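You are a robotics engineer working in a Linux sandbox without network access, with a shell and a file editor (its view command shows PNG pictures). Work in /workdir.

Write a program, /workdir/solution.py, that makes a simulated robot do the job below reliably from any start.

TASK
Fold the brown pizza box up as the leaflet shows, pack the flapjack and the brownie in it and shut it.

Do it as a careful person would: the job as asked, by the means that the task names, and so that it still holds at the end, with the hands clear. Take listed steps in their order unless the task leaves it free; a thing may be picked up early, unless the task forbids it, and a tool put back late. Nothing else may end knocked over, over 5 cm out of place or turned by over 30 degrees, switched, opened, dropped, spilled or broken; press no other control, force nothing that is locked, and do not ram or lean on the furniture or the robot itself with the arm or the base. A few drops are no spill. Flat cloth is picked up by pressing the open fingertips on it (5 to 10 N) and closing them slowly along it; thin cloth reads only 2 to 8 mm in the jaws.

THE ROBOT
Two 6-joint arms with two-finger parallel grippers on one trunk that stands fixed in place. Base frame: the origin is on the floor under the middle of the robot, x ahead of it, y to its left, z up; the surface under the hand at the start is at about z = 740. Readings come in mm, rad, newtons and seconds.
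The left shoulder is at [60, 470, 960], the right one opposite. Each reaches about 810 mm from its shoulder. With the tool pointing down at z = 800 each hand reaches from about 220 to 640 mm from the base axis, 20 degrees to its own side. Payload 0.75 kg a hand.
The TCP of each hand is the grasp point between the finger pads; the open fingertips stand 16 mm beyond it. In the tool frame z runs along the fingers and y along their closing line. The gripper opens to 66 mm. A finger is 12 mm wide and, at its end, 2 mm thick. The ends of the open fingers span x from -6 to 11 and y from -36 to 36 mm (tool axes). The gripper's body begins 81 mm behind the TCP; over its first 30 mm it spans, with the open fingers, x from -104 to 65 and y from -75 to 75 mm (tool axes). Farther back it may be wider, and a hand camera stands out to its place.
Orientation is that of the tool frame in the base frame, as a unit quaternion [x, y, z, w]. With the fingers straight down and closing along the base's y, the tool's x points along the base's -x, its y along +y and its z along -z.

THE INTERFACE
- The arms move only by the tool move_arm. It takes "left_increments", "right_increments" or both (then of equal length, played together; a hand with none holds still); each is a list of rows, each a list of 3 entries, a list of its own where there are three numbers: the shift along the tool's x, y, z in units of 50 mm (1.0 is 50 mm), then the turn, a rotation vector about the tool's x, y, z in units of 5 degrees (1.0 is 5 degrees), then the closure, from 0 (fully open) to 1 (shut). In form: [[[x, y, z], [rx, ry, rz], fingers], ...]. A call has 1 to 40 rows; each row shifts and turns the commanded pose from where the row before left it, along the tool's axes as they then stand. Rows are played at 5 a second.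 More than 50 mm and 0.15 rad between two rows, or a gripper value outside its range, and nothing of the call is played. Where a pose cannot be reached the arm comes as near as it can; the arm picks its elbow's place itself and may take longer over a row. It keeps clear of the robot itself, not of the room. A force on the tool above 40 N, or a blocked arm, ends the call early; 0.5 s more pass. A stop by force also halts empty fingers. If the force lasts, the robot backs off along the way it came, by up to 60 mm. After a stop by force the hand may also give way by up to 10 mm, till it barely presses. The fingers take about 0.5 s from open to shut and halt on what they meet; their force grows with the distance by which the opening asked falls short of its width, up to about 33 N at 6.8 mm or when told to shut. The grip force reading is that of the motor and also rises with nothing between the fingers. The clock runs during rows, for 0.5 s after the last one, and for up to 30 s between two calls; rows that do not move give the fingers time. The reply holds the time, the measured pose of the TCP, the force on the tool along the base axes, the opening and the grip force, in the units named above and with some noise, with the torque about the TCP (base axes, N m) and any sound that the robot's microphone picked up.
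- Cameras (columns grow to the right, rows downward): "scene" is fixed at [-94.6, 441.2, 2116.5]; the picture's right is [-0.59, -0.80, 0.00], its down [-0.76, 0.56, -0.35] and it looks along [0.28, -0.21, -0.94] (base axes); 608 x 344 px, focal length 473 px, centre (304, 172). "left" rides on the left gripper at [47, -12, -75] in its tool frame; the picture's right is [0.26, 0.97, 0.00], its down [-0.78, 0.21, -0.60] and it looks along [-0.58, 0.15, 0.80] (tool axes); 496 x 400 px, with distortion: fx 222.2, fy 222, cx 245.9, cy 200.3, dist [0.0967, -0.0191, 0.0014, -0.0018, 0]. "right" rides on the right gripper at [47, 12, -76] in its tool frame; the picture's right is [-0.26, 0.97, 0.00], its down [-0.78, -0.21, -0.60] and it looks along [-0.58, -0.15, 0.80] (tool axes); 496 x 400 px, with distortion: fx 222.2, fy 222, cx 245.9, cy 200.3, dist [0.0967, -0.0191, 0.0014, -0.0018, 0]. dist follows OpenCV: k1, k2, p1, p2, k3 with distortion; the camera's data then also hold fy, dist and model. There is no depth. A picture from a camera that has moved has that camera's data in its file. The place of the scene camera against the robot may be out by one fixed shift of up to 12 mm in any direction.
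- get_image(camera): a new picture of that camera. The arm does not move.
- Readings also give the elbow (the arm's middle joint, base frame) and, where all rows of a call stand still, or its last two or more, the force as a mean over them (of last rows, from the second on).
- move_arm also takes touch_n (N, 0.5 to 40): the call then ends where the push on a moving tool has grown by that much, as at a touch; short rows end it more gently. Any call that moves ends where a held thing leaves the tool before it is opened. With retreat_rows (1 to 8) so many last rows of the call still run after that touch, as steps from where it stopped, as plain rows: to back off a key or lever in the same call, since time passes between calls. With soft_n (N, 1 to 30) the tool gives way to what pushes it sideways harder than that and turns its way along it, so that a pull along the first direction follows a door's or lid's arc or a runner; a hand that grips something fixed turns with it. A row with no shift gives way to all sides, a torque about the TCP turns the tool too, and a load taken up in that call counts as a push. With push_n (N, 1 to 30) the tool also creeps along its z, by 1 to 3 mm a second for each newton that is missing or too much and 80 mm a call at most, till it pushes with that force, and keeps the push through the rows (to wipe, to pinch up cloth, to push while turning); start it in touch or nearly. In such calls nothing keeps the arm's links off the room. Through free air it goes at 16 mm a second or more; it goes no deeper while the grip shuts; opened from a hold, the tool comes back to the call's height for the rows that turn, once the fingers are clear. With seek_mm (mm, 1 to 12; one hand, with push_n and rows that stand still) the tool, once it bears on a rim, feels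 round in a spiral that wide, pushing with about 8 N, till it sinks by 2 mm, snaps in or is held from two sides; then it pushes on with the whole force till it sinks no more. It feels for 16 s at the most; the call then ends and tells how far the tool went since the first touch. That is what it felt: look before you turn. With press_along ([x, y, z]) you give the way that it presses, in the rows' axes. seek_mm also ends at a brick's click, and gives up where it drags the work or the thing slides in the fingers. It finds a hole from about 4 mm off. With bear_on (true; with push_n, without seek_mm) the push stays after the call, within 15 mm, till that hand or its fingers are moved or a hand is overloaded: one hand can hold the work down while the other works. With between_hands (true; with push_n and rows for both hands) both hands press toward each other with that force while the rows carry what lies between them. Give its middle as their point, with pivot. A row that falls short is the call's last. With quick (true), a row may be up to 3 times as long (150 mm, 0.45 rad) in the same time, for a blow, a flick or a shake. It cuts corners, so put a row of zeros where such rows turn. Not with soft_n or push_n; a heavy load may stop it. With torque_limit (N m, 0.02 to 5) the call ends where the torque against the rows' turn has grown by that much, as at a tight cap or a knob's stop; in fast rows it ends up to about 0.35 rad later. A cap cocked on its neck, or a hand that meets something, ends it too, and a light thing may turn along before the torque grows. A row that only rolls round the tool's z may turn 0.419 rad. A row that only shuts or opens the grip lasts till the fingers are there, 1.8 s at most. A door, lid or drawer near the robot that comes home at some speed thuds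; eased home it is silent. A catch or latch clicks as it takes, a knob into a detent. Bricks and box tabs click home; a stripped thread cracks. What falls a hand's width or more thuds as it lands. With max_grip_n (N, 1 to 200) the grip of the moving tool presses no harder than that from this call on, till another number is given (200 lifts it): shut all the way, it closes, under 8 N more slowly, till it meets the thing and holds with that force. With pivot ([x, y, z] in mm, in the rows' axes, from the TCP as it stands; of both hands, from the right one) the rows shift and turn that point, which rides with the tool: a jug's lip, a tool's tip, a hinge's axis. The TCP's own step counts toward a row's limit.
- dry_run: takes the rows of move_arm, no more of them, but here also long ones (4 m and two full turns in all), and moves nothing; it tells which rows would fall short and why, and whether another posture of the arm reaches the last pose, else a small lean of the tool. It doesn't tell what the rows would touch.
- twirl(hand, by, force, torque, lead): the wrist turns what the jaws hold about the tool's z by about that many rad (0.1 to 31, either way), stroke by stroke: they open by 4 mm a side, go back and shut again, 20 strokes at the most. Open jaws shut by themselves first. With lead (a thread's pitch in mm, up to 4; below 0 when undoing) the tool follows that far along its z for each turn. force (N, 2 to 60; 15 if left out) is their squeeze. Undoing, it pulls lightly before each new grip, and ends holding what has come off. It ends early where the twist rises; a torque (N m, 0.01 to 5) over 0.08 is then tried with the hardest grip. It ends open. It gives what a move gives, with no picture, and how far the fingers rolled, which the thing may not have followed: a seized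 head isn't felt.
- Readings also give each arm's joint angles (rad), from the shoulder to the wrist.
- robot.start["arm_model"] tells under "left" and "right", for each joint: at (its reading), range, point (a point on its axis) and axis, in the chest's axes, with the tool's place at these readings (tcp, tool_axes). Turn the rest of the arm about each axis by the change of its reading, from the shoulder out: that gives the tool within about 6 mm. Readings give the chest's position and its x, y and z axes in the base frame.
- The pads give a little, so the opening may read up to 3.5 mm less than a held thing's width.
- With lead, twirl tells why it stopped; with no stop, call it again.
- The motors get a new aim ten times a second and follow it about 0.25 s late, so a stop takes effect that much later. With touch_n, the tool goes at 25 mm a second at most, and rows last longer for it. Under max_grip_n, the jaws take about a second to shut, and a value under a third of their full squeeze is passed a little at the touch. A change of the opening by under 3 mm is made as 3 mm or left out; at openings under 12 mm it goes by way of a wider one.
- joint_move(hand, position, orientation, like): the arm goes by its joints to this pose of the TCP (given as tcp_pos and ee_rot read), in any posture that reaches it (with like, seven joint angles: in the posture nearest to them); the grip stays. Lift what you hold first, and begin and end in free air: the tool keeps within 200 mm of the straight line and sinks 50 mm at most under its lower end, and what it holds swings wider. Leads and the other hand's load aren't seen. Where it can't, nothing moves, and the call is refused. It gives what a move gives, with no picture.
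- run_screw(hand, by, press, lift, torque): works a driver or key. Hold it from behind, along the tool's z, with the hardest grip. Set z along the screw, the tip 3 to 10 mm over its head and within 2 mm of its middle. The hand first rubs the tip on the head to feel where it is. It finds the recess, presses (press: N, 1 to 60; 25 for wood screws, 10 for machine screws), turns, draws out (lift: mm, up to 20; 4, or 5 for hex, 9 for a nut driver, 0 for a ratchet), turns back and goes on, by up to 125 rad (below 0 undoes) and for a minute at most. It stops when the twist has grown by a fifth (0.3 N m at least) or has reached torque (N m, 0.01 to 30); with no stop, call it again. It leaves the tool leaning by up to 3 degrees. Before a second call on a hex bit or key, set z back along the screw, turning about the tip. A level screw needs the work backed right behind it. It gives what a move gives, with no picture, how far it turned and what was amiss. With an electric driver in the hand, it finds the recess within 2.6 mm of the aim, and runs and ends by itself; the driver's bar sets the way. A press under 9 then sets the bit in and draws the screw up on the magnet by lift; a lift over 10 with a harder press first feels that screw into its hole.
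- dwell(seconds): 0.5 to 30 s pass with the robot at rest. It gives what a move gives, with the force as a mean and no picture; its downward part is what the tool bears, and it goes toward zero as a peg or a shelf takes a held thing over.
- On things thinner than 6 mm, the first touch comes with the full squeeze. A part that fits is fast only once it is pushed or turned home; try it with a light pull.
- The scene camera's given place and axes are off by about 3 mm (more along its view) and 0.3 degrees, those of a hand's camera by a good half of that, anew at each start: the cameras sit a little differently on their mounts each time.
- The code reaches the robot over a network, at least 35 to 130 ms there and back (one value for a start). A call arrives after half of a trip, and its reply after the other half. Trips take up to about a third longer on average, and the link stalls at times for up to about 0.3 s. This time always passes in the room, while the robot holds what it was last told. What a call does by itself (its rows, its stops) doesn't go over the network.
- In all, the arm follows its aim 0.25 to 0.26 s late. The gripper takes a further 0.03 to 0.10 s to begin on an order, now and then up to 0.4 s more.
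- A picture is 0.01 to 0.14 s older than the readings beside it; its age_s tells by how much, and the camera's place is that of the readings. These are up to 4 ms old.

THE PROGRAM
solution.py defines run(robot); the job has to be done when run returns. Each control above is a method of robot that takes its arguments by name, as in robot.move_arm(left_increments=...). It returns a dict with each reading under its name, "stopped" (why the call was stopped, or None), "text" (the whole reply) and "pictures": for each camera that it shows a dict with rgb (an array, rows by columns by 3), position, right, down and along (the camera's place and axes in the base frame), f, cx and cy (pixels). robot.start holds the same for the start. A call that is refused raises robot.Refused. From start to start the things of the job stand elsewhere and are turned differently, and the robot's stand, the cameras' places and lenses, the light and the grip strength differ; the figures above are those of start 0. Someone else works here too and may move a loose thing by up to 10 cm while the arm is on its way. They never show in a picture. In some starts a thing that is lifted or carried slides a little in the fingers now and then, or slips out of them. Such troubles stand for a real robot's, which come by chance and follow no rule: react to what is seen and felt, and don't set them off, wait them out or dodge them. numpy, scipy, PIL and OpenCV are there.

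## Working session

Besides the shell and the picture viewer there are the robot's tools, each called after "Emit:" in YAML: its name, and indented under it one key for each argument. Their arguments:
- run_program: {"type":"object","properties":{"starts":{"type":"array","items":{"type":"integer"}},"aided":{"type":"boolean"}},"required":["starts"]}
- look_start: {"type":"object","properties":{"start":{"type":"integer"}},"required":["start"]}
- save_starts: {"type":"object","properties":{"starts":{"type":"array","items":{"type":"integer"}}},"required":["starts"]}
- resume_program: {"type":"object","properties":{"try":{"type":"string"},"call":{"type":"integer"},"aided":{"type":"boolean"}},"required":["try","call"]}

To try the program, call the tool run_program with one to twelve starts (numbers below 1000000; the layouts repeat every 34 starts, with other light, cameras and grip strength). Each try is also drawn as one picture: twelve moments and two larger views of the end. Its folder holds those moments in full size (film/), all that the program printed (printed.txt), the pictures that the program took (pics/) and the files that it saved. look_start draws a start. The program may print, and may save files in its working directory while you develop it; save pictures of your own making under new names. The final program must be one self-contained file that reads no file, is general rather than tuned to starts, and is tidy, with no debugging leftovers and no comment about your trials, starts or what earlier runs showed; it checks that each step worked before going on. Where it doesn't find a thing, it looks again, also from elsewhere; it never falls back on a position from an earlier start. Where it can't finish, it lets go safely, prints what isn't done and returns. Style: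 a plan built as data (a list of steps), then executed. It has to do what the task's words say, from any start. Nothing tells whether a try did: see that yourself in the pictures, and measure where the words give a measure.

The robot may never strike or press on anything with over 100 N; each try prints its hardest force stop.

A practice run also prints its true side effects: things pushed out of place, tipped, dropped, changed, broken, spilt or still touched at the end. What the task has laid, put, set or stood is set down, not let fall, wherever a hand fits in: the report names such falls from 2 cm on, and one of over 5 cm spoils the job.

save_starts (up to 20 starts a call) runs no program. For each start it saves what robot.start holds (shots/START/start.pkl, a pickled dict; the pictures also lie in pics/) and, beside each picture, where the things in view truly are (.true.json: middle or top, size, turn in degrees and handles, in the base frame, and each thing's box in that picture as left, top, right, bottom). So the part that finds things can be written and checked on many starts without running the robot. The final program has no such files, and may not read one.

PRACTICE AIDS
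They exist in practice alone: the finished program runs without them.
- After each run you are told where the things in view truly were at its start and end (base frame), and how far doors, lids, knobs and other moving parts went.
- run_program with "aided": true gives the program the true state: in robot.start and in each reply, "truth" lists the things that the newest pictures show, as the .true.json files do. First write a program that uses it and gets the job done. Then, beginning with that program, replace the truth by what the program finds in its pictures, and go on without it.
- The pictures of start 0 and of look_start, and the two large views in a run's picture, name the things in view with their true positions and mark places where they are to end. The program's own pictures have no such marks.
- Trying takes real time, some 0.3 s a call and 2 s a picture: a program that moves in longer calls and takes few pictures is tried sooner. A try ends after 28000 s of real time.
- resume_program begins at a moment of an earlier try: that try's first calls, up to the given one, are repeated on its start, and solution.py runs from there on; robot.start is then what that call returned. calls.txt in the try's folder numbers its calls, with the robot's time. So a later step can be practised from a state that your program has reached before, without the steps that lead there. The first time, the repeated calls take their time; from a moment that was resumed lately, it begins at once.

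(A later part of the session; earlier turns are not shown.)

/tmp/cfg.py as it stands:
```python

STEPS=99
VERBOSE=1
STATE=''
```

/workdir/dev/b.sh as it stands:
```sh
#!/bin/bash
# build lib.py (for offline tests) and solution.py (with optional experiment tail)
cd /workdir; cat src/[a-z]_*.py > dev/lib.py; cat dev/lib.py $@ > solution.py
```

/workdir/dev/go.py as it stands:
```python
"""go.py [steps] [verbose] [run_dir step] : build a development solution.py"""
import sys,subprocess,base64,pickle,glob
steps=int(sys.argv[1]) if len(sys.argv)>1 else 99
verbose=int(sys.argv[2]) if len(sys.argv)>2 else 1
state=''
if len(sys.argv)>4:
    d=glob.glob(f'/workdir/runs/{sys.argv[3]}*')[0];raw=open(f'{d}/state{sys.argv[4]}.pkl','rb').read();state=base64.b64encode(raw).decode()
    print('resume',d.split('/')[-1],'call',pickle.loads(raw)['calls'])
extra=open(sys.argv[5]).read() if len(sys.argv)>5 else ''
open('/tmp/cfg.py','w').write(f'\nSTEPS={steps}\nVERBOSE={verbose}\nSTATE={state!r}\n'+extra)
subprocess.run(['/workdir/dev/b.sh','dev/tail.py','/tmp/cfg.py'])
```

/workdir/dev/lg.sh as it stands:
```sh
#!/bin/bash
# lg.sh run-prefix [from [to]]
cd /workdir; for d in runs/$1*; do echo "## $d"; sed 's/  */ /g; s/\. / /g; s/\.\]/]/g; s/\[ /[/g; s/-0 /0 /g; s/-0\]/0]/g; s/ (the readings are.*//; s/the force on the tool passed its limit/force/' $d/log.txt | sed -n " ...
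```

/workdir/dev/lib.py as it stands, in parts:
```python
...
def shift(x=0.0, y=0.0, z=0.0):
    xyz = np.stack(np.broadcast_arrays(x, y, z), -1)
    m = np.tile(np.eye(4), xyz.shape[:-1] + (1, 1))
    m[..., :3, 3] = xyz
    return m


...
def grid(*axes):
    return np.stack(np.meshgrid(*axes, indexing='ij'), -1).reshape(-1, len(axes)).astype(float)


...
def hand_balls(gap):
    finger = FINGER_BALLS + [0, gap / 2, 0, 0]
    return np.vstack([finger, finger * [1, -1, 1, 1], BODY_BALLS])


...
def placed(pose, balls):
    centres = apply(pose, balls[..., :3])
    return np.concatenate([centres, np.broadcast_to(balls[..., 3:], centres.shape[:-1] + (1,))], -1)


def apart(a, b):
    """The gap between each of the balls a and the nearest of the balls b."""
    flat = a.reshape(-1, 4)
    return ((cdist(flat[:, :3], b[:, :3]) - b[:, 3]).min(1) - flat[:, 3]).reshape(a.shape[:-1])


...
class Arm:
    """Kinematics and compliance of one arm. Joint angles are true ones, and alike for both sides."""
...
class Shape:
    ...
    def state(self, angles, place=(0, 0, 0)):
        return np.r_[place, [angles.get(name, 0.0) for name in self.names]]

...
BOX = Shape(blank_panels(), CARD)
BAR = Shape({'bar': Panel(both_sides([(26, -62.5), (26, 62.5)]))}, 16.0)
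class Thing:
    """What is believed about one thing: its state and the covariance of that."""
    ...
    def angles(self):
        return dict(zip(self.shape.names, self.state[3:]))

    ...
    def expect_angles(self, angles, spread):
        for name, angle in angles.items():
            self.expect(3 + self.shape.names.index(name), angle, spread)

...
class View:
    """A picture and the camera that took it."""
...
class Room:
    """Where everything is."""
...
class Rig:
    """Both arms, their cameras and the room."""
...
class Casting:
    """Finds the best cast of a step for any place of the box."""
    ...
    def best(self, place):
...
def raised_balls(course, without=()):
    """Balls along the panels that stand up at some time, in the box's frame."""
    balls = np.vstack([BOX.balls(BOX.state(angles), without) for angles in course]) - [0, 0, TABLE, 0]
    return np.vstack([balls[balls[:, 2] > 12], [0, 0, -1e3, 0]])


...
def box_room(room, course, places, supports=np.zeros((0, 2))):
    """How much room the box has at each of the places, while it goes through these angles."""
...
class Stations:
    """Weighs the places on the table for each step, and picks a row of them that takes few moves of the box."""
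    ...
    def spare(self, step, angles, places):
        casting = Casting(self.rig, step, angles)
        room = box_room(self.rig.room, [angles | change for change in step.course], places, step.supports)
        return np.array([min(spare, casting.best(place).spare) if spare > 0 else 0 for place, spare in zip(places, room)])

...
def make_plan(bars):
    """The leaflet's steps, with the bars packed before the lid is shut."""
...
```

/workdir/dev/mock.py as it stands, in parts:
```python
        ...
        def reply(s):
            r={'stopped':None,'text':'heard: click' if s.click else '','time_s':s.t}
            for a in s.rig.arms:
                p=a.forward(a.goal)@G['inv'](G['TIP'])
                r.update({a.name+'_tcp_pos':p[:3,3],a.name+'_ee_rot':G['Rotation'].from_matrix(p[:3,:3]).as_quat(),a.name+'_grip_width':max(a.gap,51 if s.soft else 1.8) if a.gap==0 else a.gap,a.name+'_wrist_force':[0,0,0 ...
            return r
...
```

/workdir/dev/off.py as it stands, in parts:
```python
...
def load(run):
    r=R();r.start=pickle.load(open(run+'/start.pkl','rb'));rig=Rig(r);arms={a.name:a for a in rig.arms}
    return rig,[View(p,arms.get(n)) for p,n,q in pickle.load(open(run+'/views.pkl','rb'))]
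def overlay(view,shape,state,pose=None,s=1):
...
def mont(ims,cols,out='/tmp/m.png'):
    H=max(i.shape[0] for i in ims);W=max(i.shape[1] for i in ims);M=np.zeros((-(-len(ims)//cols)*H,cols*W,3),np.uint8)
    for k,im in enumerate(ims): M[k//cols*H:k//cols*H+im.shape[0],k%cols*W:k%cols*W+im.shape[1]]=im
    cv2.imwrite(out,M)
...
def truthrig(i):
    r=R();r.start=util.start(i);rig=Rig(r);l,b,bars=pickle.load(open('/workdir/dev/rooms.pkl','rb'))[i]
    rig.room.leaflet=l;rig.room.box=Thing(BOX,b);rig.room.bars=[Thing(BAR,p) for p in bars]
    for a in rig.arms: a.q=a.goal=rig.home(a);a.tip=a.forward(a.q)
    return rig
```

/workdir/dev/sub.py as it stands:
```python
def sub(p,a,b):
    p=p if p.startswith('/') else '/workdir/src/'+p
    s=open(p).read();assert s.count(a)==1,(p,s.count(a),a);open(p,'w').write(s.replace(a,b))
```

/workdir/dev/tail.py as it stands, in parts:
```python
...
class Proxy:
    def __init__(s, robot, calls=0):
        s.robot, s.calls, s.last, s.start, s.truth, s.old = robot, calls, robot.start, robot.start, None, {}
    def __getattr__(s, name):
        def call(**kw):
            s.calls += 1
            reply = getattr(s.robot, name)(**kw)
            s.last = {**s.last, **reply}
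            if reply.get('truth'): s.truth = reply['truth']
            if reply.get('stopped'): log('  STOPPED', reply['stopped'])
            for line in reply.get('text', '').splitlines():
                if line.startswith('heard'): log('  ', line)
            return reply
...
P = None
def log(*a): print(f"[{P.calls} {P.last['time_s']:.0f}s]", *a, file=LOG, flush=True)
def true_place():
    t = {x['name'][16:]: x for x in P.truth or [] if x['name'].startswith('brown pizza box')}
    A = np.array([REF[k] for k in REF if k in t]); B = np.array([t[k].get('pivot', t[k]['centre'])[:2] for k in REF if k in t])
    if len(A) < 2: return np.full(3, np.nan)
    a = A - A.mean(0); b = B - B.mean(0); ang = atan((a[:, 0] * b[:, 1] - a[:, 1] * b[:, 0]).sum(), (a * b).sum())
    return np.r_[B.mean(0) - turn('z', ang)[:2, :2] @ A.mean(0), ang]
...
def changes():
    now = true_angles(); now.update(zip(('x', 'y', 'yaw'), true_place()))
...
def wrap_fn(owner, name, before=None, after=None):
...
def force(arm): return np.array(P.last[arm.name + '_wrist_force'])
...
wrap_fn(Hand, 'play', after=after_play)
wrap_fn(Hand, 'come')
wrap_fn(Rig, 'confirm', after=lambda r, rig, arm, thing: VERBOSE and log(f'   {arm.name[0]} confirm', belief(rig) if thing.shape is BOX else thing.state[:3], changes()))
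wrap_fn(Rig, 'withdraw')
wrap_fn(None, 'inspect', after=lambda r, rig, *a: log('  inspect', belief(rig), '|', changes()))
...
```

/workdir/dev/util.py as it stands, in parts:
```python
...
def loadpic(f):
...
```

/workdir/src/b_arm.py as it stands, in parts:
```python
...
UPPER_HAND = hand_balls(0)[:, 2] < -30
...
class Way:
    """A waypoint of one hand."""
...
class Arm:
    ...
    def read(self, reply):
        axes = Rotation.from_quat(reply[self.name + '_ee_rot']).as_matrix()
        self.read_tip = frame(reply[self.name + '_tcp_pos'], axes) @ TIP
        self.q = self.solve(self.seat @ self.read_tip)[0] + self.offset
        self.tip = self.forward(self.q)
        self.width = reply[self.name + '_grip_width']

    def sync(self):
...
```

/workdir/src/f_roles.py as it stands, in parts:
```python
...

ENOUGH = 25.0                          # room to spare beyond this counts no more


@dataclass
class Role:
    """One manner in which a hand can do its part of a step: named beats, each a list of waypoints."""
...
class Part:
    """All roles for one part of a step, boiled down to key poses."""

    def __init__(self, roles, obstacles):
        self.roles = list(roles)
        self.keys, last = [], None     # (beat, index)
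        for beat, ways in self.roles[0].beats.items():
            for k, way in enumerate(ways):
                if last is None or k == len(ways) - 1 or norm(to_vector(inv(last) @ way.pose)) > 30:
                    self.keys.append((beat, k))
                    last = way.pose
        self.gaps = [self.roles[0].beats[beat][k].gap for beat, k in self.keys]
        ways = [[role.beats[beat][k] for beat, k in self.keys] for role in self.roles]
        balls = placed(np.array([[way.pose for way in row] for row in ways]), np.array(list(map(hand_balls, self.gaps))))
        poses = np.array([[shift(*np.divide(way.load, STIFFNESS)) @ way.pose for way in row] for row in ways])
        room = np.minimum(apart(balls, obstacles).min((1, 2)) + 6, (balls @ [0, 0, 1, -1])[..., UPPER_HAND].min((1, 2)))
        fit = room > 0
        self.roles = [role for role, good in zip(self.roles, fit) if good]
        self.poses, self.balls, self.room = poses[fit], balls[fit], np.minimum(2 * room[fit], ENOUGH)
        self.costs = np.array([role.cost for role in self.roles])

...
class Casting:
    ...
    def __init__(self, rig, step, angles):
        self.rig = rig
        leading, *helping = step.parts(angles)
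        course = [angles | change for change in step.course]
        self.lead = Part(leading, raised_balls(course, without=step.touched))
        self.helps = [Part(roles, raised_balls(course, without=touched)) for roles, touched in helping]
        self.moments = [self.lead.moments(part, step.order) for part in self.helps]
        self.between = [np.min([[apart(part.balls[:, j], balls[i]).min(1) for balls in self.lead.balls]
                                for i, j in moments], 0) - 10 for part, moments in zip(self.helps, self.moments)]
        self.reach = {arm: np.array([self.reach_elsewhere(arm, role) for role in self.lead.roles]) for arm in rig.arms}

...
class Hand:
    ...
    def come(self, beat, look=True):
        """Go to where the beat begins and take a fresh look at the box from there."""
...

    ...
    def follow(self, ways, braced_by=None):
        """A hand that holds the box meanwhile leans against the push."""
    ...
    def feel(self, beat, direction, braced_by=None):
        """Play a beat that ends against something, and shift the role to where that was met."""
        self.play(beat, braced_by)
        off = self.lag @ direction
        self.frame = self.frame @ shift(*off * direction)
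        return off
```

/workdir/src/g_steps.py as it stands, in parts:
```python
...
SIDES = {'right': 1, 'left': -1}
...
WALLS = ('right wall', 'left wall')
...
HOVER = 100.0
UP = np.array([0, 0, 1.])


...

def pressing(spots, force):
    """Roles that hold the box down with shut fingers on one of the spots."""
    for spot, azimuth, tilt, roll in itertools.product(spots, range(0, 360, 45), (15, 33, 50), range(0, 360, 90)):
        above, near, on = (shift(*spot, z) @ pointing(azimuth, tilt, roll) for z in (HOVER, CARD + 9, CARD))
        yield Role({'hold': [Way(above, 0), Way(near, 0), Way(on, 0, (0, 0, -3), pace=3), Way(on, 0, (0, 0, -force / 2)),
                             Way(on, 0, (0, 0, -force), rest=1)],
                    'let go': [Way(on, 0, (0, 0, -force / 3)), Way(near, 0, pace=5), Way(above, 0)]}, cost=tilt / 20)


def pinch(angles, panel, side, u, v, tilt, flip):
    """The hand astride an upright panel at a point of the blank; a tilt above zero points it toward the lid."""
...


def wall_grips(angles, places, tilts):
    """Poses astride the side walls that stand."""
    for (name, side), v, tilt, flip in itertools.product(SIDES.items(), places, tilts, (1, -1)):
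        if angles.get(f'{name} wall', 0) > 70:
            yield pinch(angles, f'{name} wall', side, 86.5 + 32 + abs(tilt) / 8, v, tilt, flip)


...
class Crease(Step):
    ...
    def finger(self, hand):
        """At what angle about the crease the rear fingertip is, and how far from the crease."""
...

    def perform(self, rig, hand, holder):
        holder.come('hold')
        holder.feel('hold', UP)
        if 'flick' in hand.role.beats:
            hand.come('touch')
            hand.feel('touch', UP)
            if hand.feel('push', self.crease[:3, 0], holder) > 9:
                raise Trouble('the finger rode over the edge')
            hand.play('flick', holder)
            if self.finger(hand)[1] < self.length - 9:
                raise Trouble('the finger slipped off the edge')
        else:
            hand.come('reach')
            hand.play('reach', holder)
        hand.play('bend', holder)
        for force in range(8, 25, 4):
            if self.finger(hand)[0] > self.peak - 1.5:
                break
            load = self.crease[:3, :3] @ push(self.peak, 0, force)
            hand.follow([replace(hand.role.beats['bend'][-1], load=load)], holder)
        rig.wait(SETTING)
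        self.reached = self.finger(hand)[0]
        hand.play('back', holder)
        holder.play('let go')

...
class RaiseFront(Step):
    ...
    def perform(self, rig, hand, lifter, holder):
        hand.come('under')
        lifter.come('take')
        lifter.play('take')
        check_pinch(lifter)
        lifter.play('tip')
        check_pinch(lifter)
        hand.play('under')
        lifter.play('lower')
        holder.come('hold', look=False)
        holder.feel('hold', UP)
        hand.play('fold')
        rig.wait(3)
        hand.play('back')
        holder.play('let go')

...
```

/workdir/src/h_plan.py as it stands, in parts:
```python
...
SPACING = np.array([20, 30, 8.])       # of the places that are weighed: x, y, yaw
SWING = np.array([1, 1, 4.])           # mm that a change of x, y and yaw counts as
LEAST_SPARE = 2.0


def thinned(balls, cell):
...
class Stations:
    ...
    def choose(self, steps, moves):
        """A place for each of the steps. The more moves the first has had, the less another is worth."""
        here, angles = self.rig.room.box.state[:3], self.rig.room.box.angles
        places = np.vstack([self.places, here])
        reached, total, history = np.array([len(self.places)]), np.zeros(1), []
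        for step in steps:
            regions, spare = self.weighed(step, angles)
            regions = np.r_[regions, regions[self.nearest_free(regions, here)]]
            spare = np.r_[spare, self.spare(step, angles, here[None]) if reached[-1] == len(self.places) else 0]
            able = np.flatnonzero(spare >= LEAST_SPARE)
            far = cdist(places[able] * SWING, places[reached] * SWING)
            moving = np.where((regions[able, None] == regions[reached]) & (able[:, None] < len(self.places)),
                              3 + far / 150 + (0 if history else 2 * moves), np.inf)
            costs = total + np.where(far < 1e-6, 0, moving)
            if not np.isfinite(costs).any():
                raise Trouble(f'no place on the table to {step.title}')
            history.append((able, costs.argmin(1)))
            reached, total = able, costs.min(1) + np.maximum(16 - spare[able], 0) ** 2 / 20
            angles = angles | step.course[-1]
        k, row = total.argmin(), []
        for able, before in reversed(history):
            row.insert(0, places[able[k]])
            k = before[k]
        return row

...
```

View /workdir/runs/048_start24/film.png

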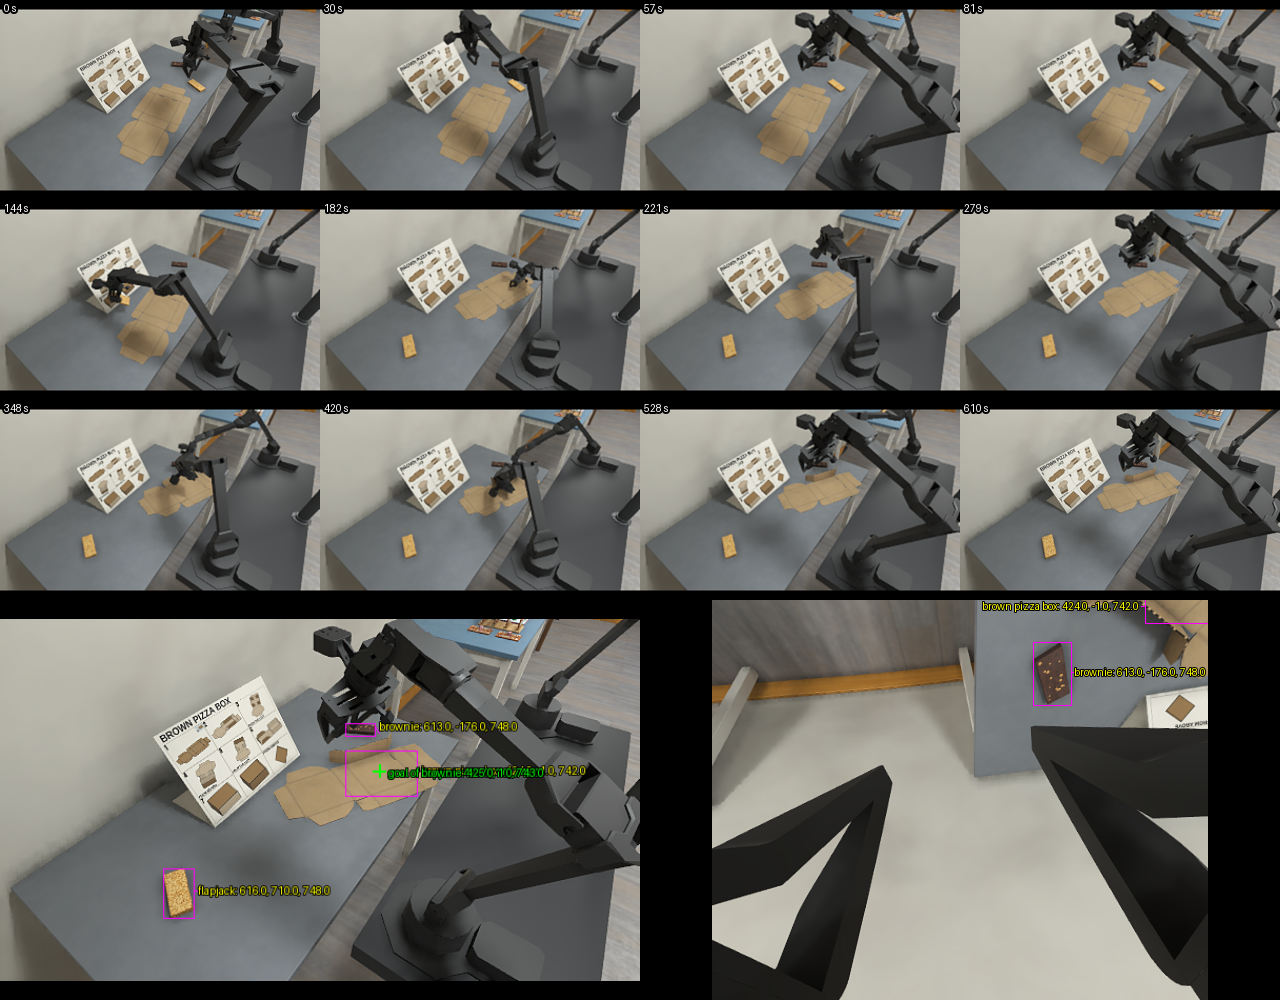

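```bash
cd /workdir && cat >> dev/off.py <<'E'
def loadstate(run,k):
    d=pickle.load(open(glob.glob(f'/workdir/runs/{run}*')[0]+f'/state{k}.pkl','rb'))
    def thing(v):
        t=Thing(BOX if v['shape'] else BAR,(0,0,0));vars(t).update({k:x for k,x in v.items() if k!='shape'});return t
    rig=Rig.__new__(Rig);rig.heard,rig.arms='',[]
    for v in d['arms']:
        a=Arm.__new__(Arm);vars(a).update(v);rig.arms.append(a)
    rig.room=Room([a.shoulder for a in rig.arms]);rig.room.leaflet=d['leaflet'];rig.room.box=thing(d['box'])
    bars=[thing(b) for b in d['bars']];rig.room.bars=bars[:d['loose']]
    return rig,make_plan(([None,None]+[bars[k] for k in d['packs']])[-2:])[-d['left']:]
def pic(run,n,rig):
    f=glob.glob(f'/workdir/runs/{run}*/pics/{n:03d}_*.png')[0];name=f[:-4].split('_')[-1]
    return View(util.loadpic(f),{a.name:a for a in rig.arms}.get(name))
E
cat > /tmp/a.py <<'E'
from off import *
rig,plan=loadstate('048_start24',1)
box=rig.room.box;box.expect_angles({'right wall':95},1)
c=Casting(rig,plan[0],box.angles).best(np.array([419,-3,-30.]))
w=c.roles[1].beats['hold'][-1];print(c.spare,w.pose)
print(apart(placed(w.pose,hand_balls(0)),raised_balls([box.angles])))
ims=[overlay(pic('048_start24',n,rig),BOX,box.state) for n in (146,160,163,177)];mont(ims,2)
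E
OMP_NUM_THREADS=1 ./py /tmp/a.py
cat > /tmp/b.py <<'E'
from off import *
for i in map(int,sys.argv[1:]):
    rig=truthrig(i);st=Stations(rig);here=rig.room.box.state[:3];plan=make_plan(rig.room.bars);out=[]
    for step in plan[:2]:
        for dy in (0,-8,-16,-24):
            pl=grid(np.arange(240,750,20),np.arange(-360,421,30),[here[2]+dy*np.sign(here[2])])
            pl=pl[box_room(rig.room,[{}],pl)>3];sp=st.spare(step,rig.room.box.angles,pl)
            out.append(f'{sp.max():.0f}@{pl[sp.argmax()][:2]}' if len(sp) and sp.max()>0 else '-')
        out.append('|')
    print(i,here,*out,flush=True)
E
export OMP_NUM_THREADS=1; (./py /tmp/b.py 1 4 7 8 9 10 11 13 0 2 3 > /tmp/o1 &  ./py /tmp/b.py 15 21 23 25 27 31 32 14 22 29 24 > /tmp/o2; wait); cat /tmp/o1 /tmp/o2 | sed 's/  */ /g;s/\. / /g;s/\.\]/]/g'
```

```text
8.111420903908495 [[ -0.7   0.7  -0.2  38.5]
 [  0.7   0.7   0.2 -25. ]
 [  0.3   0.   -1.    3. ]
 [  0.    0.    0.    1. ]]
[ 57.5  38.5  13.   -1.6  58.4  41.7  21.5  10.   40.4  25.7  21.6  30.7  55.8  39.3  28.4  29.5  57.8  48.1  32.6  30.2  57.8  90.8 122.8]
1 [353.1 118.2 39.2] 16@[480 30] 21@[420 0] 22@[360 30] 22@[360 0] | 23@[440 0] 21@[440 30] 13@[460 -60] 15@[460 -60] |
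4 [280 249.8 50.7] 17@[420 90] 20@[480 30] 19@[420 0] 22@[380 30] | 14@[500 -30] 23@[460 0] 23@[460 30] 16@[460 0] |
7 [287.7 333 76 ] 10@[580 0] 11@[540 0] 12@[500 30] 16@[420 90] | - 4@[600 -60] 4@[540 0] - |
8 [282.8 239.8 58.8] 13@[500 30] 17@[420 90] 20@[480 30] 19@[420 0] | 9@[520 0] 14@[500 -30] 22@[440 30] 23@[460 30] |
9 [257.6 272.9 63.2] 10@[560 0] 13@[500 30] 23@[480 0] 19@[500 30] | 11@[540 -30] 19@[520 -60] 23@[500 -30] 23@[440 30] |
10 [293 220.9 60.1] 12@[500 30] 16@[420 90] 21@[480 30] 18@[420 0] | 7@[520 -30] 15@[500 -30] 23@[460 0] 23@[460 30] |
11 [350.8 260 68.9] 7@[540 0] 10@[500 60] 15@[420 90] 20@[480 30] | 3@[520 30] 6@[520 -30] 13@[500 0] 15@[500 0] |
13 [356.4 282.7 70.1] 6@[560 0] 11@[500 60] 13@[500 0] 19@[460 30] | - 7@[500 30] 6@[520 0] 5@[420 90] |
0 [311.5 178.7 24.2] 22@[360 60] 22@[340 60] 17@[360 120] 21@[360 -60] | 17@[420 -60] 17@[420 -90] 13@[420 -60] 6@[ 420 -120] |
2 [390.3 108.4 -22.8] 22@[340 -90] 23@[400 -60] 21@[380 -60] 21@[360 60] | 10@[ 400 -120] 18@[420 90] 20@[440 -60] 22@[420 60] |
3 [420.9 111.3 4.2] 21@[360 60] 21@[360 -60] 22@[360 -30] 22@[340 -90] | 20@[440 60] 20@[420 -60] 16@[420 -60] 7@[380 150] |
15 [369 173.6 46 ] 19@[460 30] 17@[480 60] 21@[420 0] 22@[340 90] | 22@[480 0] 23@[440 30] 23@[460 30] 12@[500 -30] |
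21 [331 264 28.9] 21@[420 0] 23@[400 30] 22@[380 60] 19@[380 60] | 17@[440 60] 18@[400 90] 14@[420 60] 12@[420 30] |
23 [362.9 222.8 73.2] 6@[560 0] 10@[540 30] 13@[500 30] 19@[440 60] | - 1@[540 0] 11@[520 0] 17@[480 0] |
25 [334.9 250.4 65.9] 9@[540 30] 13@[500 30] 18@[440 60] 19@[480 30] | 2@[540 0] 11@[520 0] 12@[500 0] 12@[480 30] |
27 [326.7 269.7 62.5] 12@[500 60] 13@[500 30] 20@[460 30] 16@[480 60] | 6@[500 30] 13@[500 0] 14@[500 0] 17@[440 60] |
31 [324.3 270.2 69.2] 7@[560 0] 11@[500 60] 15@[420 90] 20@[480 30] | - 6@[540 0] - - |
32 [263.2 238 41.1] 20@[480 30] 21@[420 0] 22@[360 60] 22@[360 0] | 23@[440 30] 23@[440 0] 14@[440 -60] 17@[460 -60] |
14 [433.1 253.3 27.1] 22@[380 30] 22@[340 90] 21@[360 30] 19@[360 60] | 17@[420 -60] 15@[420 -60] 16@[420 -90] 10@[ 420 -120] |
22 [311.8 9.9 31.3] 20@[360 60] 22@[340 90] 22@[340 60] 19@[360 120] | 10@[360 120] 4@[380 -90] 3@[ 400 -150] 6@[400 30] |
29 [302.2 -11.8 31.4] 15@[340 90] 22@[360 30] 22@[340 60] 18@[360 120] | 7@[360 150] 4@[380 -90] 3@[ 400 -150] 0@[400 -90] |
24 [468.5 274 10.2] 21@[400 90] 21@[360 60] 22@[380 -60] 22@[380 -60] | 17@[480 30] 20@[440 60] 20@[440 -60] 15@[480 60] |
```

View /tmp/m.png

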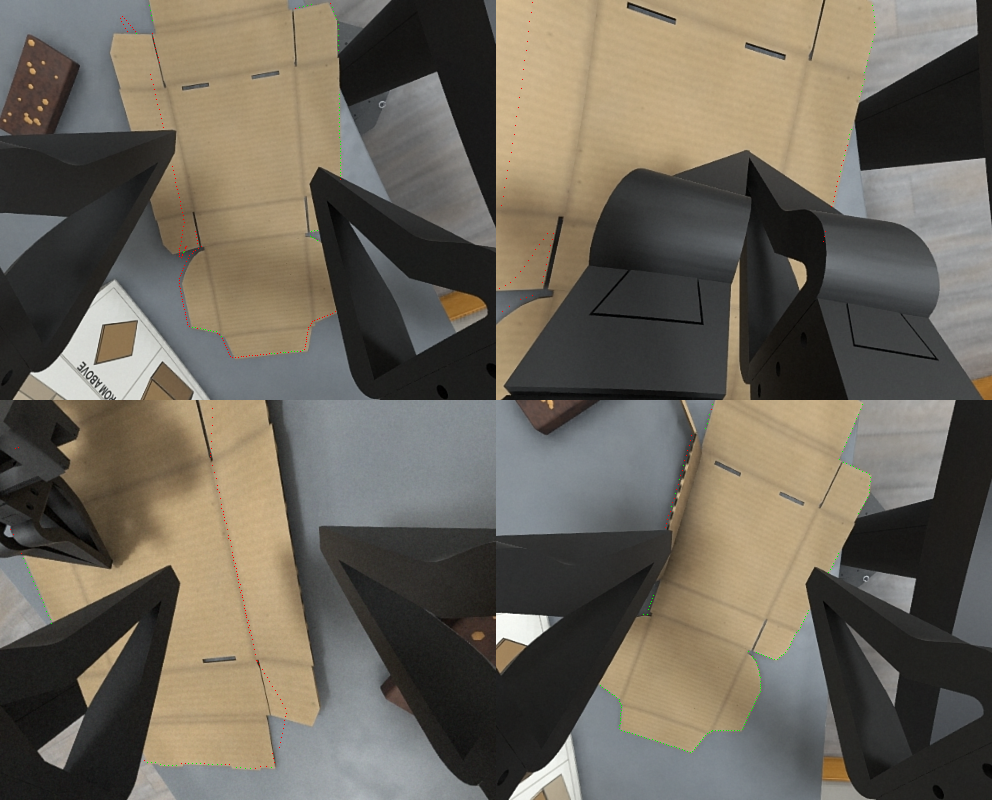

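```bash
cd /workdir
cat > /tmp/e.py <<'E'
from sub import sub
sub('b_arm.py','''        self.width = reply[self.name + '_grip_width']
''','''        self.width, self.force = reply[self.name + '_grip_width'], np.array(reply[self.name + '_wrist_force'])
''')
sub('f_roles.py','''    def __init__(self, roles, obstacles):
        self.roles''','''    def __init__(self, roles, course, touched):
        obstacles = raised_balls(course, without=touched)
        self.roles''')
sub('f_roles.py','''        room = np.minimum(apart(balls, obstacles).min((1, 2)) + 6, (balls @ [0, 0, 1, -1])[..., UPPER_HAND].min((1, 2)))
''','''        room = np.minimum(apart(balls, obstacles).min((1, 2)) + (6 if touched else -3),
                          (balls @ [0, 0, 1, -1])[..., UPPER_HAND].min((1, 2)))
''')
sub('f_roles.py','''Part(leading, raised_balls(course, without=step.touched))''','''Part(leading, course, step.touched)''')
sub('f_roles.py','''Part(roles, raised_balls(course, without=touched))''','''Part(roles, course, touched)''')
sub('f_roles.py','''        self.frame = self.frame @ shift(*off * direction)
        return off
''','''        self.frame = self.frame @ shift(*off * direction)
        return off

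    def hold_down(self, force, look=True):
        """Press on the box till the arm's own reading shows about that force."""
        self.come('hold', look)
        self.feel('hold', UP)
        way = self.role.beats['hold'][-1]
        for _ in range(3):
            missing = force - self.arm.force[2]
            if abs(missing) > 2:
                way = replace(way, load=way.load - .7 * missing * UP, rest=2)
                self.follow([way])
''')
sub('f_roles.py','''ENOUGH = 25.0                          # room to spare beyond this counts no more
''','''ENOUGH = 25.0                          # room to spare beyond this counts no more
UP = np.array([0, 0, 1.])
''')
sub('g_steps.py','''UP = np.array([0, 0, 1.])
''','')
sub('g_steps.py','def pressing(spots, force):','def pressing(spots):')
sub('g_steps.py','''        yield Role({'hold': [Way(above, 0), Way(near, 0), Way(on, 0, (0, 0, -3), pace=3), Way(on, 0, (0, 0, -force / 2)),
                             Way(on, 0, (0, 0, -force), rest=1)],
                    'let go': [Way(on, 0, (0, 0, -force / 3)), Way(near, 0, pace=5), Way(above, 0)]}, cost=tilt / 20)''','''        yield Role({'hold': [Way(above, 0), Way(near, 0), Way(on, 0, -3 * UP, pace=3), Way(on, 0, -12 * UP, rest=2)],
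                    'let go': [Way(on, 0, -6 * UP), Way(near, 0, pace=5), Way(above, 0)]}, cost=tilt / 20)''')
s=open('src/g_steps.py').read()
import re
s=re.sub(r'pressing\((spots|grid\([^()]*\)), \d+\)',r'pressing(\1)',s)
s=s.replace("""        holder.come('hold')
        holder.feel('hold', UP)
        if 'flick'""","""        holder.hold_down(26)
        if 'flick'""").replace("""        holder.come('hold')
        holder.feel('hold', UP)
        hand.come('take')""","""        holder.hold_down(18)
        hand.come('take')""").replace("""        holder.come('hold', look=False)
        holder.feel('hold', UP)
""","""        holder.hold_down(20, look=False)
""").replace("""        holder.come('hold')
        holder.feel('hold', UP)
""","""        holder.hold_down(22)
""")
s=s.replace('''        for force in range(8, 25, 4):
            if self.finger(hand)[0] > self.peak - 1.5:''','''        for force in range(6, 25, 2):
            if self.finger(hand)[0] > self.peak - 2:''')
open('src/g_steps.py','w').write(s)
sub('h_plan.py','''            moving = np.where((regions[able, None] == regions[reached]) & (able[:, None] < len(self.places)),
                              3 + far / 150 + (0 if history else 2 * moves), np.inf)
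''','''            possible = (regions[able, None] == regions[reached]) & (able[:, None] < len(self.places))
            if not standing_walls(angles):
                turned = abs(places[able, None, 2] - places[reached, 2])
                possible &= turned < SPACING[2] / 2 + DRAG_TURN * cdist(places[able, :2], places[reached, :2])
            moving = np.where(possible, 3 + far / 150 + (0 if history else 2 * moves), np.inf)
''')
sub('h_plan.py','''LEAST_SPARE = 2.0
''','''LEAST_SPARE = 2.0
DRAG_TURN = .06                        # degrees that the flat blank can be turned for each mm that it is dragged
''')
sub('g_steps.py','''def wall_grips(angles, places, tilts):
    """Poses astride the side walls that stand."""
    for (name, side), v, tilt, flip in itertools.product(SIDES.items(), places, tilts, (1, -1)):
        if angles.get(f'{name} wall', 0) > 70:
            yield pinch(angles, f'{name} wall', side, 86.5 + 32 + abs(tilt) / 8, v, tilt, flip)
''','''def standing_walls(angles):
    return [(wall, side) for wall, side in zip(WALLS, SIDES.values()) if angles[wall] > 70]


def wall_grips(angles, places, tilts):
    """Poses astride the side walls that stand."""
    for (wall, side), v, tilt, flip in itertools.product(standing_walls(angles), places, tilts, (1, -1)):
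        yield pinch(angles, wall, side, 86.5 + 32 + abs(tilt) / 8, v, tilt, flip)
''')
T='/workdir/dev/tail.py'
sub(T,"if reply.get('truth'): s.truth = reply['truth']","""if reply.get('truth'):
                s.truth = reply['truth']; place = true_place_now()
                if np.isfinite(place).all(): s.place = place
                s.truth = list({x['name']: x for x in s.known + reply['truth']}.values()); s.known = s.truth""")
sub(T,"if line.startswith('heard'): log('  ', line)","if not line.startswith(('time', 'left_', 'right_', 'chest', 'stopped in')) and name != 'get_image' and line.strip() and line not in s.said: log('  >', line[:200]); s.said += [line] * ('heard' not in line)")
sub(T,"robot.start, None, {}\n","robot.start, None, {}\n        s.known, s.place, s.said = [], np.full(3, np.nan), []\n")
sub(T,"def true_place():\n","def true_place(): return P.place\ndef true_place_now():\n")
sub(T,"wrap_fn(Hand, 'come')","""wrap_fn(Hand, 'come')
wrap_fn(Hand, 'hold_down', after=lambda r, h, *a, **k: VERBOSE and log(f'   held F{force(h.arm)} load{h.arm.load}', changes()))
wrap_fn(Crease, 'finger', after=lambda r, s, h: VERBOSE and log(f'    finger {np.array(r)} F{force(h.arm)}', changes()))""")
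E
./py /tmp/e.py; grep -n "pressing(" src/g_steps.py; python3 dev/go.py 2 1; export OMP_NUM_THREADS=1; (./py dev/mock.py 12 > /tmp/o1 2>&1 &  ./py dev/mock.py 7 > /tmp/o2 2>&1; wait); cat /tmp/o1 /tmp/o2; cat /tmp/mock/7/log.txt | cut -c1-120
```

```text
39:def pressing(spots):
112:                 for flip in (1, -1)), (pressing(spots), ())]
191:        return [(self.twisting(angles, tilt, flip) for tilt in (-15, 0, 15) for flip in (1, -1)), (pressing(spots), ())]
232:                (pressing(grid([-25, 25], [0, 35])), ())]
285:                (pressing(grid([-25, 25], [35, 70])), ())]
12 FAIL cpu 49 robot 152s calls 57 slide 1 park 1 nudge 0 TROUBLE 0
fold up the right wall: no clear way for the left hand
fold up the right wall: no clear way for the left hand
fold up the left wall: the left hand has no card in it
7 FAIL cpu 47 robot 229s calls 84 slide 3 park 2 nudge 0 TROUBLE 3
     [8 19s]   TROUBLE in park: no clear way for the left hand 
     [19 48s]   TROUBLE in park: no clear way for the left hand 
     [52 145s]   TROUBLE in along: the left hand has no card in it 
[2 4s] survey [288. 333.  76.]  [array([ 506.,  -31., -117.]), array([ 658.,  119., -102.])] 
[2 4s] == 0 fold up the right wall
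[2 4s]   park [ 506.  -31. -117.]
[8 19s]   took w51 f0 
[8 19s]   TROUBLE in park: no clear way for the left hand 
[13 33s]   inspect [288. 334.  76.]  | 
[13 33s]   park [ 658.  119. -102.]
[19 48s]   took w51 f0 
[19 48s]   TROUBLE in park: no clear way for the left hand 
[23 60s]   inspect [285. 333.  75.]  | 
[23 60s]   slide [285. 333.  75.] -> [460.  60.  52.]
[28 79s]   slid to [460.  60.  52.] 
[32 90s]   inspect [460.  64.  51.]  | 
[32 90s]   cast left spare 15 at [460.  64.  51.]
[50 139s]   inspect [460.  64.  51.] RS=89 rb=-20 rf=-20 | 
[50 139s] == 1 fold up the left wall
[50 139s]   slide [460.  64.  51.] -> [480.  60.  20.]
[52 145s]   TROUBLE in along: the left hand has no card in it 
[57 157s]   inspect [458.  65.  52.] RS=89 rb=-20 rf=-20 | 
[57 157s]   slide [458.  65.  52.] -> [480.  60.  20.]
[61 167s]   slid to [480.  60.  20.] 
[65 177s]   inspect [480.  57.  20.] RS=89 rb=-20 rf=-20 | 
[65 177s]   cast right spare 11 at [480.  57.  20.]
[83 229s]   inspect [480.  57.  20.] RS=89 rb=-20 rf=-20 LS=89 lb=-20 lf=-20 | 
[84 229s] end 
```

```bash
cd /workdir && python3 dev/go.py 8 1
```

```text
(no output)
```

Emit:
run_program:
  starts: [12,24]
  aided: true

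```text
start 12: the program ran to its end; ended at 507 s after 189 calls; force stops 0; side effects: none; picture: runs/049_start12/film.png
truly, at the start (base frame, mm): brown pizza box middle [330.0, 9.0, 741.0], turned 0.0 degrees; flapjack middle [257.0, -355.0, 748.0], turned -143.0 degrees; brown pizza box inside top [330.0, 11.0, 743.0], turned 0.0 degrees; brownie middle [443.0, -264.0, 748.0], turned -76.0 degrees; brown pizza box back wall middle [329.0, 129.0, 741.0], turned to -0.0 degrees (shut 90.0, open 0.0); brown pizza box right side middle [445.0, 10.0, 741.0], turned to -0.0 degrees (shut 90.0, open 0.0); brown pizza box right back ear middle [444.0, 127.0, 741.0], turned to 0.0 degrees (shut 90.0, open 0.0); brown pizza box left side middle [214.0, 9.0, 741.0], turned to 0.0 degrees (shut 90.0, open 0.0); brown pizza box left back ear middle [214.0, 126.0, 741.0], turned to 0.0 degrees (shut 90.0, open 0.0); brown pizza box front wall middle [330.0, -111.0, 741.0], turned to -0.0 degrees (shut 90.0, open 0.0); brown pizza box lid middle [329.0, 244.0, 741.0], turned to 0.0 degrees (shut 90.0, open 0.0); brown pizza box right front ear middle [445.0, -108.0, 741.0], turned to -0.0 degrees (shut 90.0, open 0.0); brown pizza box wall top middle [330.0, -143.0, 741.0], turned to -0.0 degrees (shut 90.0, open 0.0); brown pizza box right lid wing middle [433.0, 248.0, 741.0], turned to 0.0 degrees (shut 90.0, open 0.0); brown pizza box left front ear middle [215.0, -109.0, 741.0], turned to -0.0 degrees (shut 90.0, open 0.0); brown pizza box left lid wing middle [224.0, 248.0, 741.0], turned to 0.0 degrees (shut 90.0, open 0.0)
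truly, at the end (base frame, mm): brown pizza box middle [437.0, -84.0, 741.0], turned 7.0 degrees; flapjack middle [257.0, -355.0, 748.0], turned -143.0 degrees; brown pizza box inside top [437.0, -83.0, 743.0], turned 7.0 degrees; brownie middle [560.0, -442.0, 748.0], turned -60.0 degrees
truly, parts that move: brown pizza box back wall turns from 90 (shut) to 0 (open) degrees: -0 at the start, -0.7 to 0.1 on the way, -0 at the end; brown pizza box right side turns from 90 (shut) to 0 (open) degrees: -0 at the start, -0 to 160.3 on the way, 93.4 at the end; brown pizza box right back ear turns from 90 (shut) to 0 (open) degrees: 0 at the start, -76.1 to 0 on the way, -42.3 at the end; brown pizza box left side turns from 90 (shut) to 0 (open) degrees: 0 at the start, 0 to 0.6 on the way, 0.1 at the end; brown pizza box left back ear turns from 90 (shut) to 0 (open) degrees: 0 at the start, 0 to 0.1 on the way, 0.1 at the end; brown pizza box front wall turns from 90 (shut) to 0 (open) degrees: -0 at the start, -0 to 0.4 on the way, 0.1 at the end; brown pizza box lid turns from 90 (shut) to 0 (open) degrees: 0 at the start, 0 to 0.1 on the way, -0 at the end; brown pizza box right front ear turns from 90 (shut) to 0 (open) degrees: -0 at the start, -76.1 to -0 on the way, -42.3 at the end
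fold up the left wall: stopped: stopped in row 3 (left hand): the arm was blocked (hand on something outside); the commanded pose is now the measured one
fold up the left wall: stopped: stopped in row 3 (left hand): the arm was blocked (hand on something outside); the commanded pose is now the measured one
fold up the left wall: stopped: stopped in row 4 (left hand): the arm was blocked (hand on something outside); the commanded pose is now the measured one
fold up the left wall: stopped: stopped in row 6 (left hand): the arm was blocked (hand on something outside); the commanded pose is now the measured one

start 24: the program ran to its end; ended at 349 s after 119 calls; force stops 0; side effects: none; picture: runs/049_start24/film.png
truly, at the start (base frame, mm): brown pizza box middle [468.0, 274.0, 741.0], turned 10.0 degrees; flapjack middle [387.0, -24.0, 748.0], turned 71.0 degrees; brown pizza box inside top [468.0, 276.0, 743.0], turned 10.0 degrees; brownie middle [613.0, -176.0, 748.0], turned 118.0 degrees; brown pizza box left side middle [355.0, 254.0, 741.0], turned to 0.0 degrees (shut 90.0, open 0.0); brown pizza box left back ear middle [334.0, 369.0, 741.0], turned to 0.0 degrees (shut 90.0, open 0.0); brown pizza box left front ear middle [376.0, 138.0, 741.0], turned to -0.0 degrees (shut 90.0, open 0.0); brown pizza box back wall middle [447.0, 392.0, 741.0], turned to -0.0 degrees (shut 90.0, open 0.0); brown pizza box front wall middle [490.0, 156.0, 741.0], turned to -0.0 degrees (shut 90.0, open 0.0); brown pizza box left lid wing middle [323.0, 490.0, 741.0], turned to 0.0 degrees (shut 90.0, open 0.0); brown pizza box inner wall middle [501.0, 93.0, 741.0], turned to -0.0 degrees (shut 90.0, open 0.0); brown pizza box wall top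 middle [496.0, 124.0, 741.0], turned to -0.0 degrees (shut 90.0, open 0.0); brown pizza box lid middle [426.0, 506.0, 741.0], turned to 0.0 degrees (shut 90.0, open 0.0); brown pizza box right side middle [582.0, 295.0, 741.0], turned to -0.0 degrees (shut 90.0, open 0.0); brown pizza box right back ear middle [561.0, 410.0, 741.0], turned to 0.0 degrees (shut 90.0, open 0.0); brown pizza box right front ear middle [603.0, 179.0, 741.0], turned to -0.0 degrees (shut 90.0, open 0.0)
truly, at the end (base frame, mm): brown pizza box middle [445.0, 57.0, 742.0], turned 15.0 degrees; flapjack middle [691.0, -264.0, 748.0], turned 92.0 degrees; brown pizza box inside top [445.0, 59.0, 743.0], turned 15.0 degrees; brownie middle [613.0, -176.0, 748.0], turned 118.0 degrees; brown pizza box lid flap middle [356.0, 391.0, 742.0], turned to 0.0 degrees (shut 90.0, open 0.0)
truly, parts that move: brown pizza box left side turns from 90 (shut) to 0 (open) degrees: 0 at the start, 0 to 0.1 on the way, 0 at the end; brown pizza box left back ear turns from 90 (shut) to 0 (open) degrees: 0 at the start, 0 to 0.1 on the way, 0.1 at the end; brown pizza box left front ear turns from 90 (shut) to 0 (open) degrees: -0 at the start, -0 to -0 on the way, 0 at the end; brown pizza box back wall turns from 90 (shut) to 0 (open) degrees: -0 at the start, -0 to -0 on the way, -0 at the end; brown pizza box front wall turns from 90 (shut) to 0 (open) degrees: -0 at the start, -0 to -0 on the way, 0 at the end; brown pizza box left lid wing turns from 90 (shut) to 0 (open) degrees: 0 at the start, 0 to 0 on the way, 0 at the end; brown pizza box inner wall turns from 90 (shut) to 0 (open) degrees: -0 at the start, -0 to -0 on the way, -0 at the end; brown pizza box wall top turns from 90 (shut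) to 0 (open) degrees: -0 at the start, -0 to -0 on the way, -0 at the end
fold up the left wall: no place to lay a bar aside
fold up the left wall: no place to lay a bar aside
fold up the left wall: no place to lay a bar aside
fold up the left wall: no place to lay a bar aside
```

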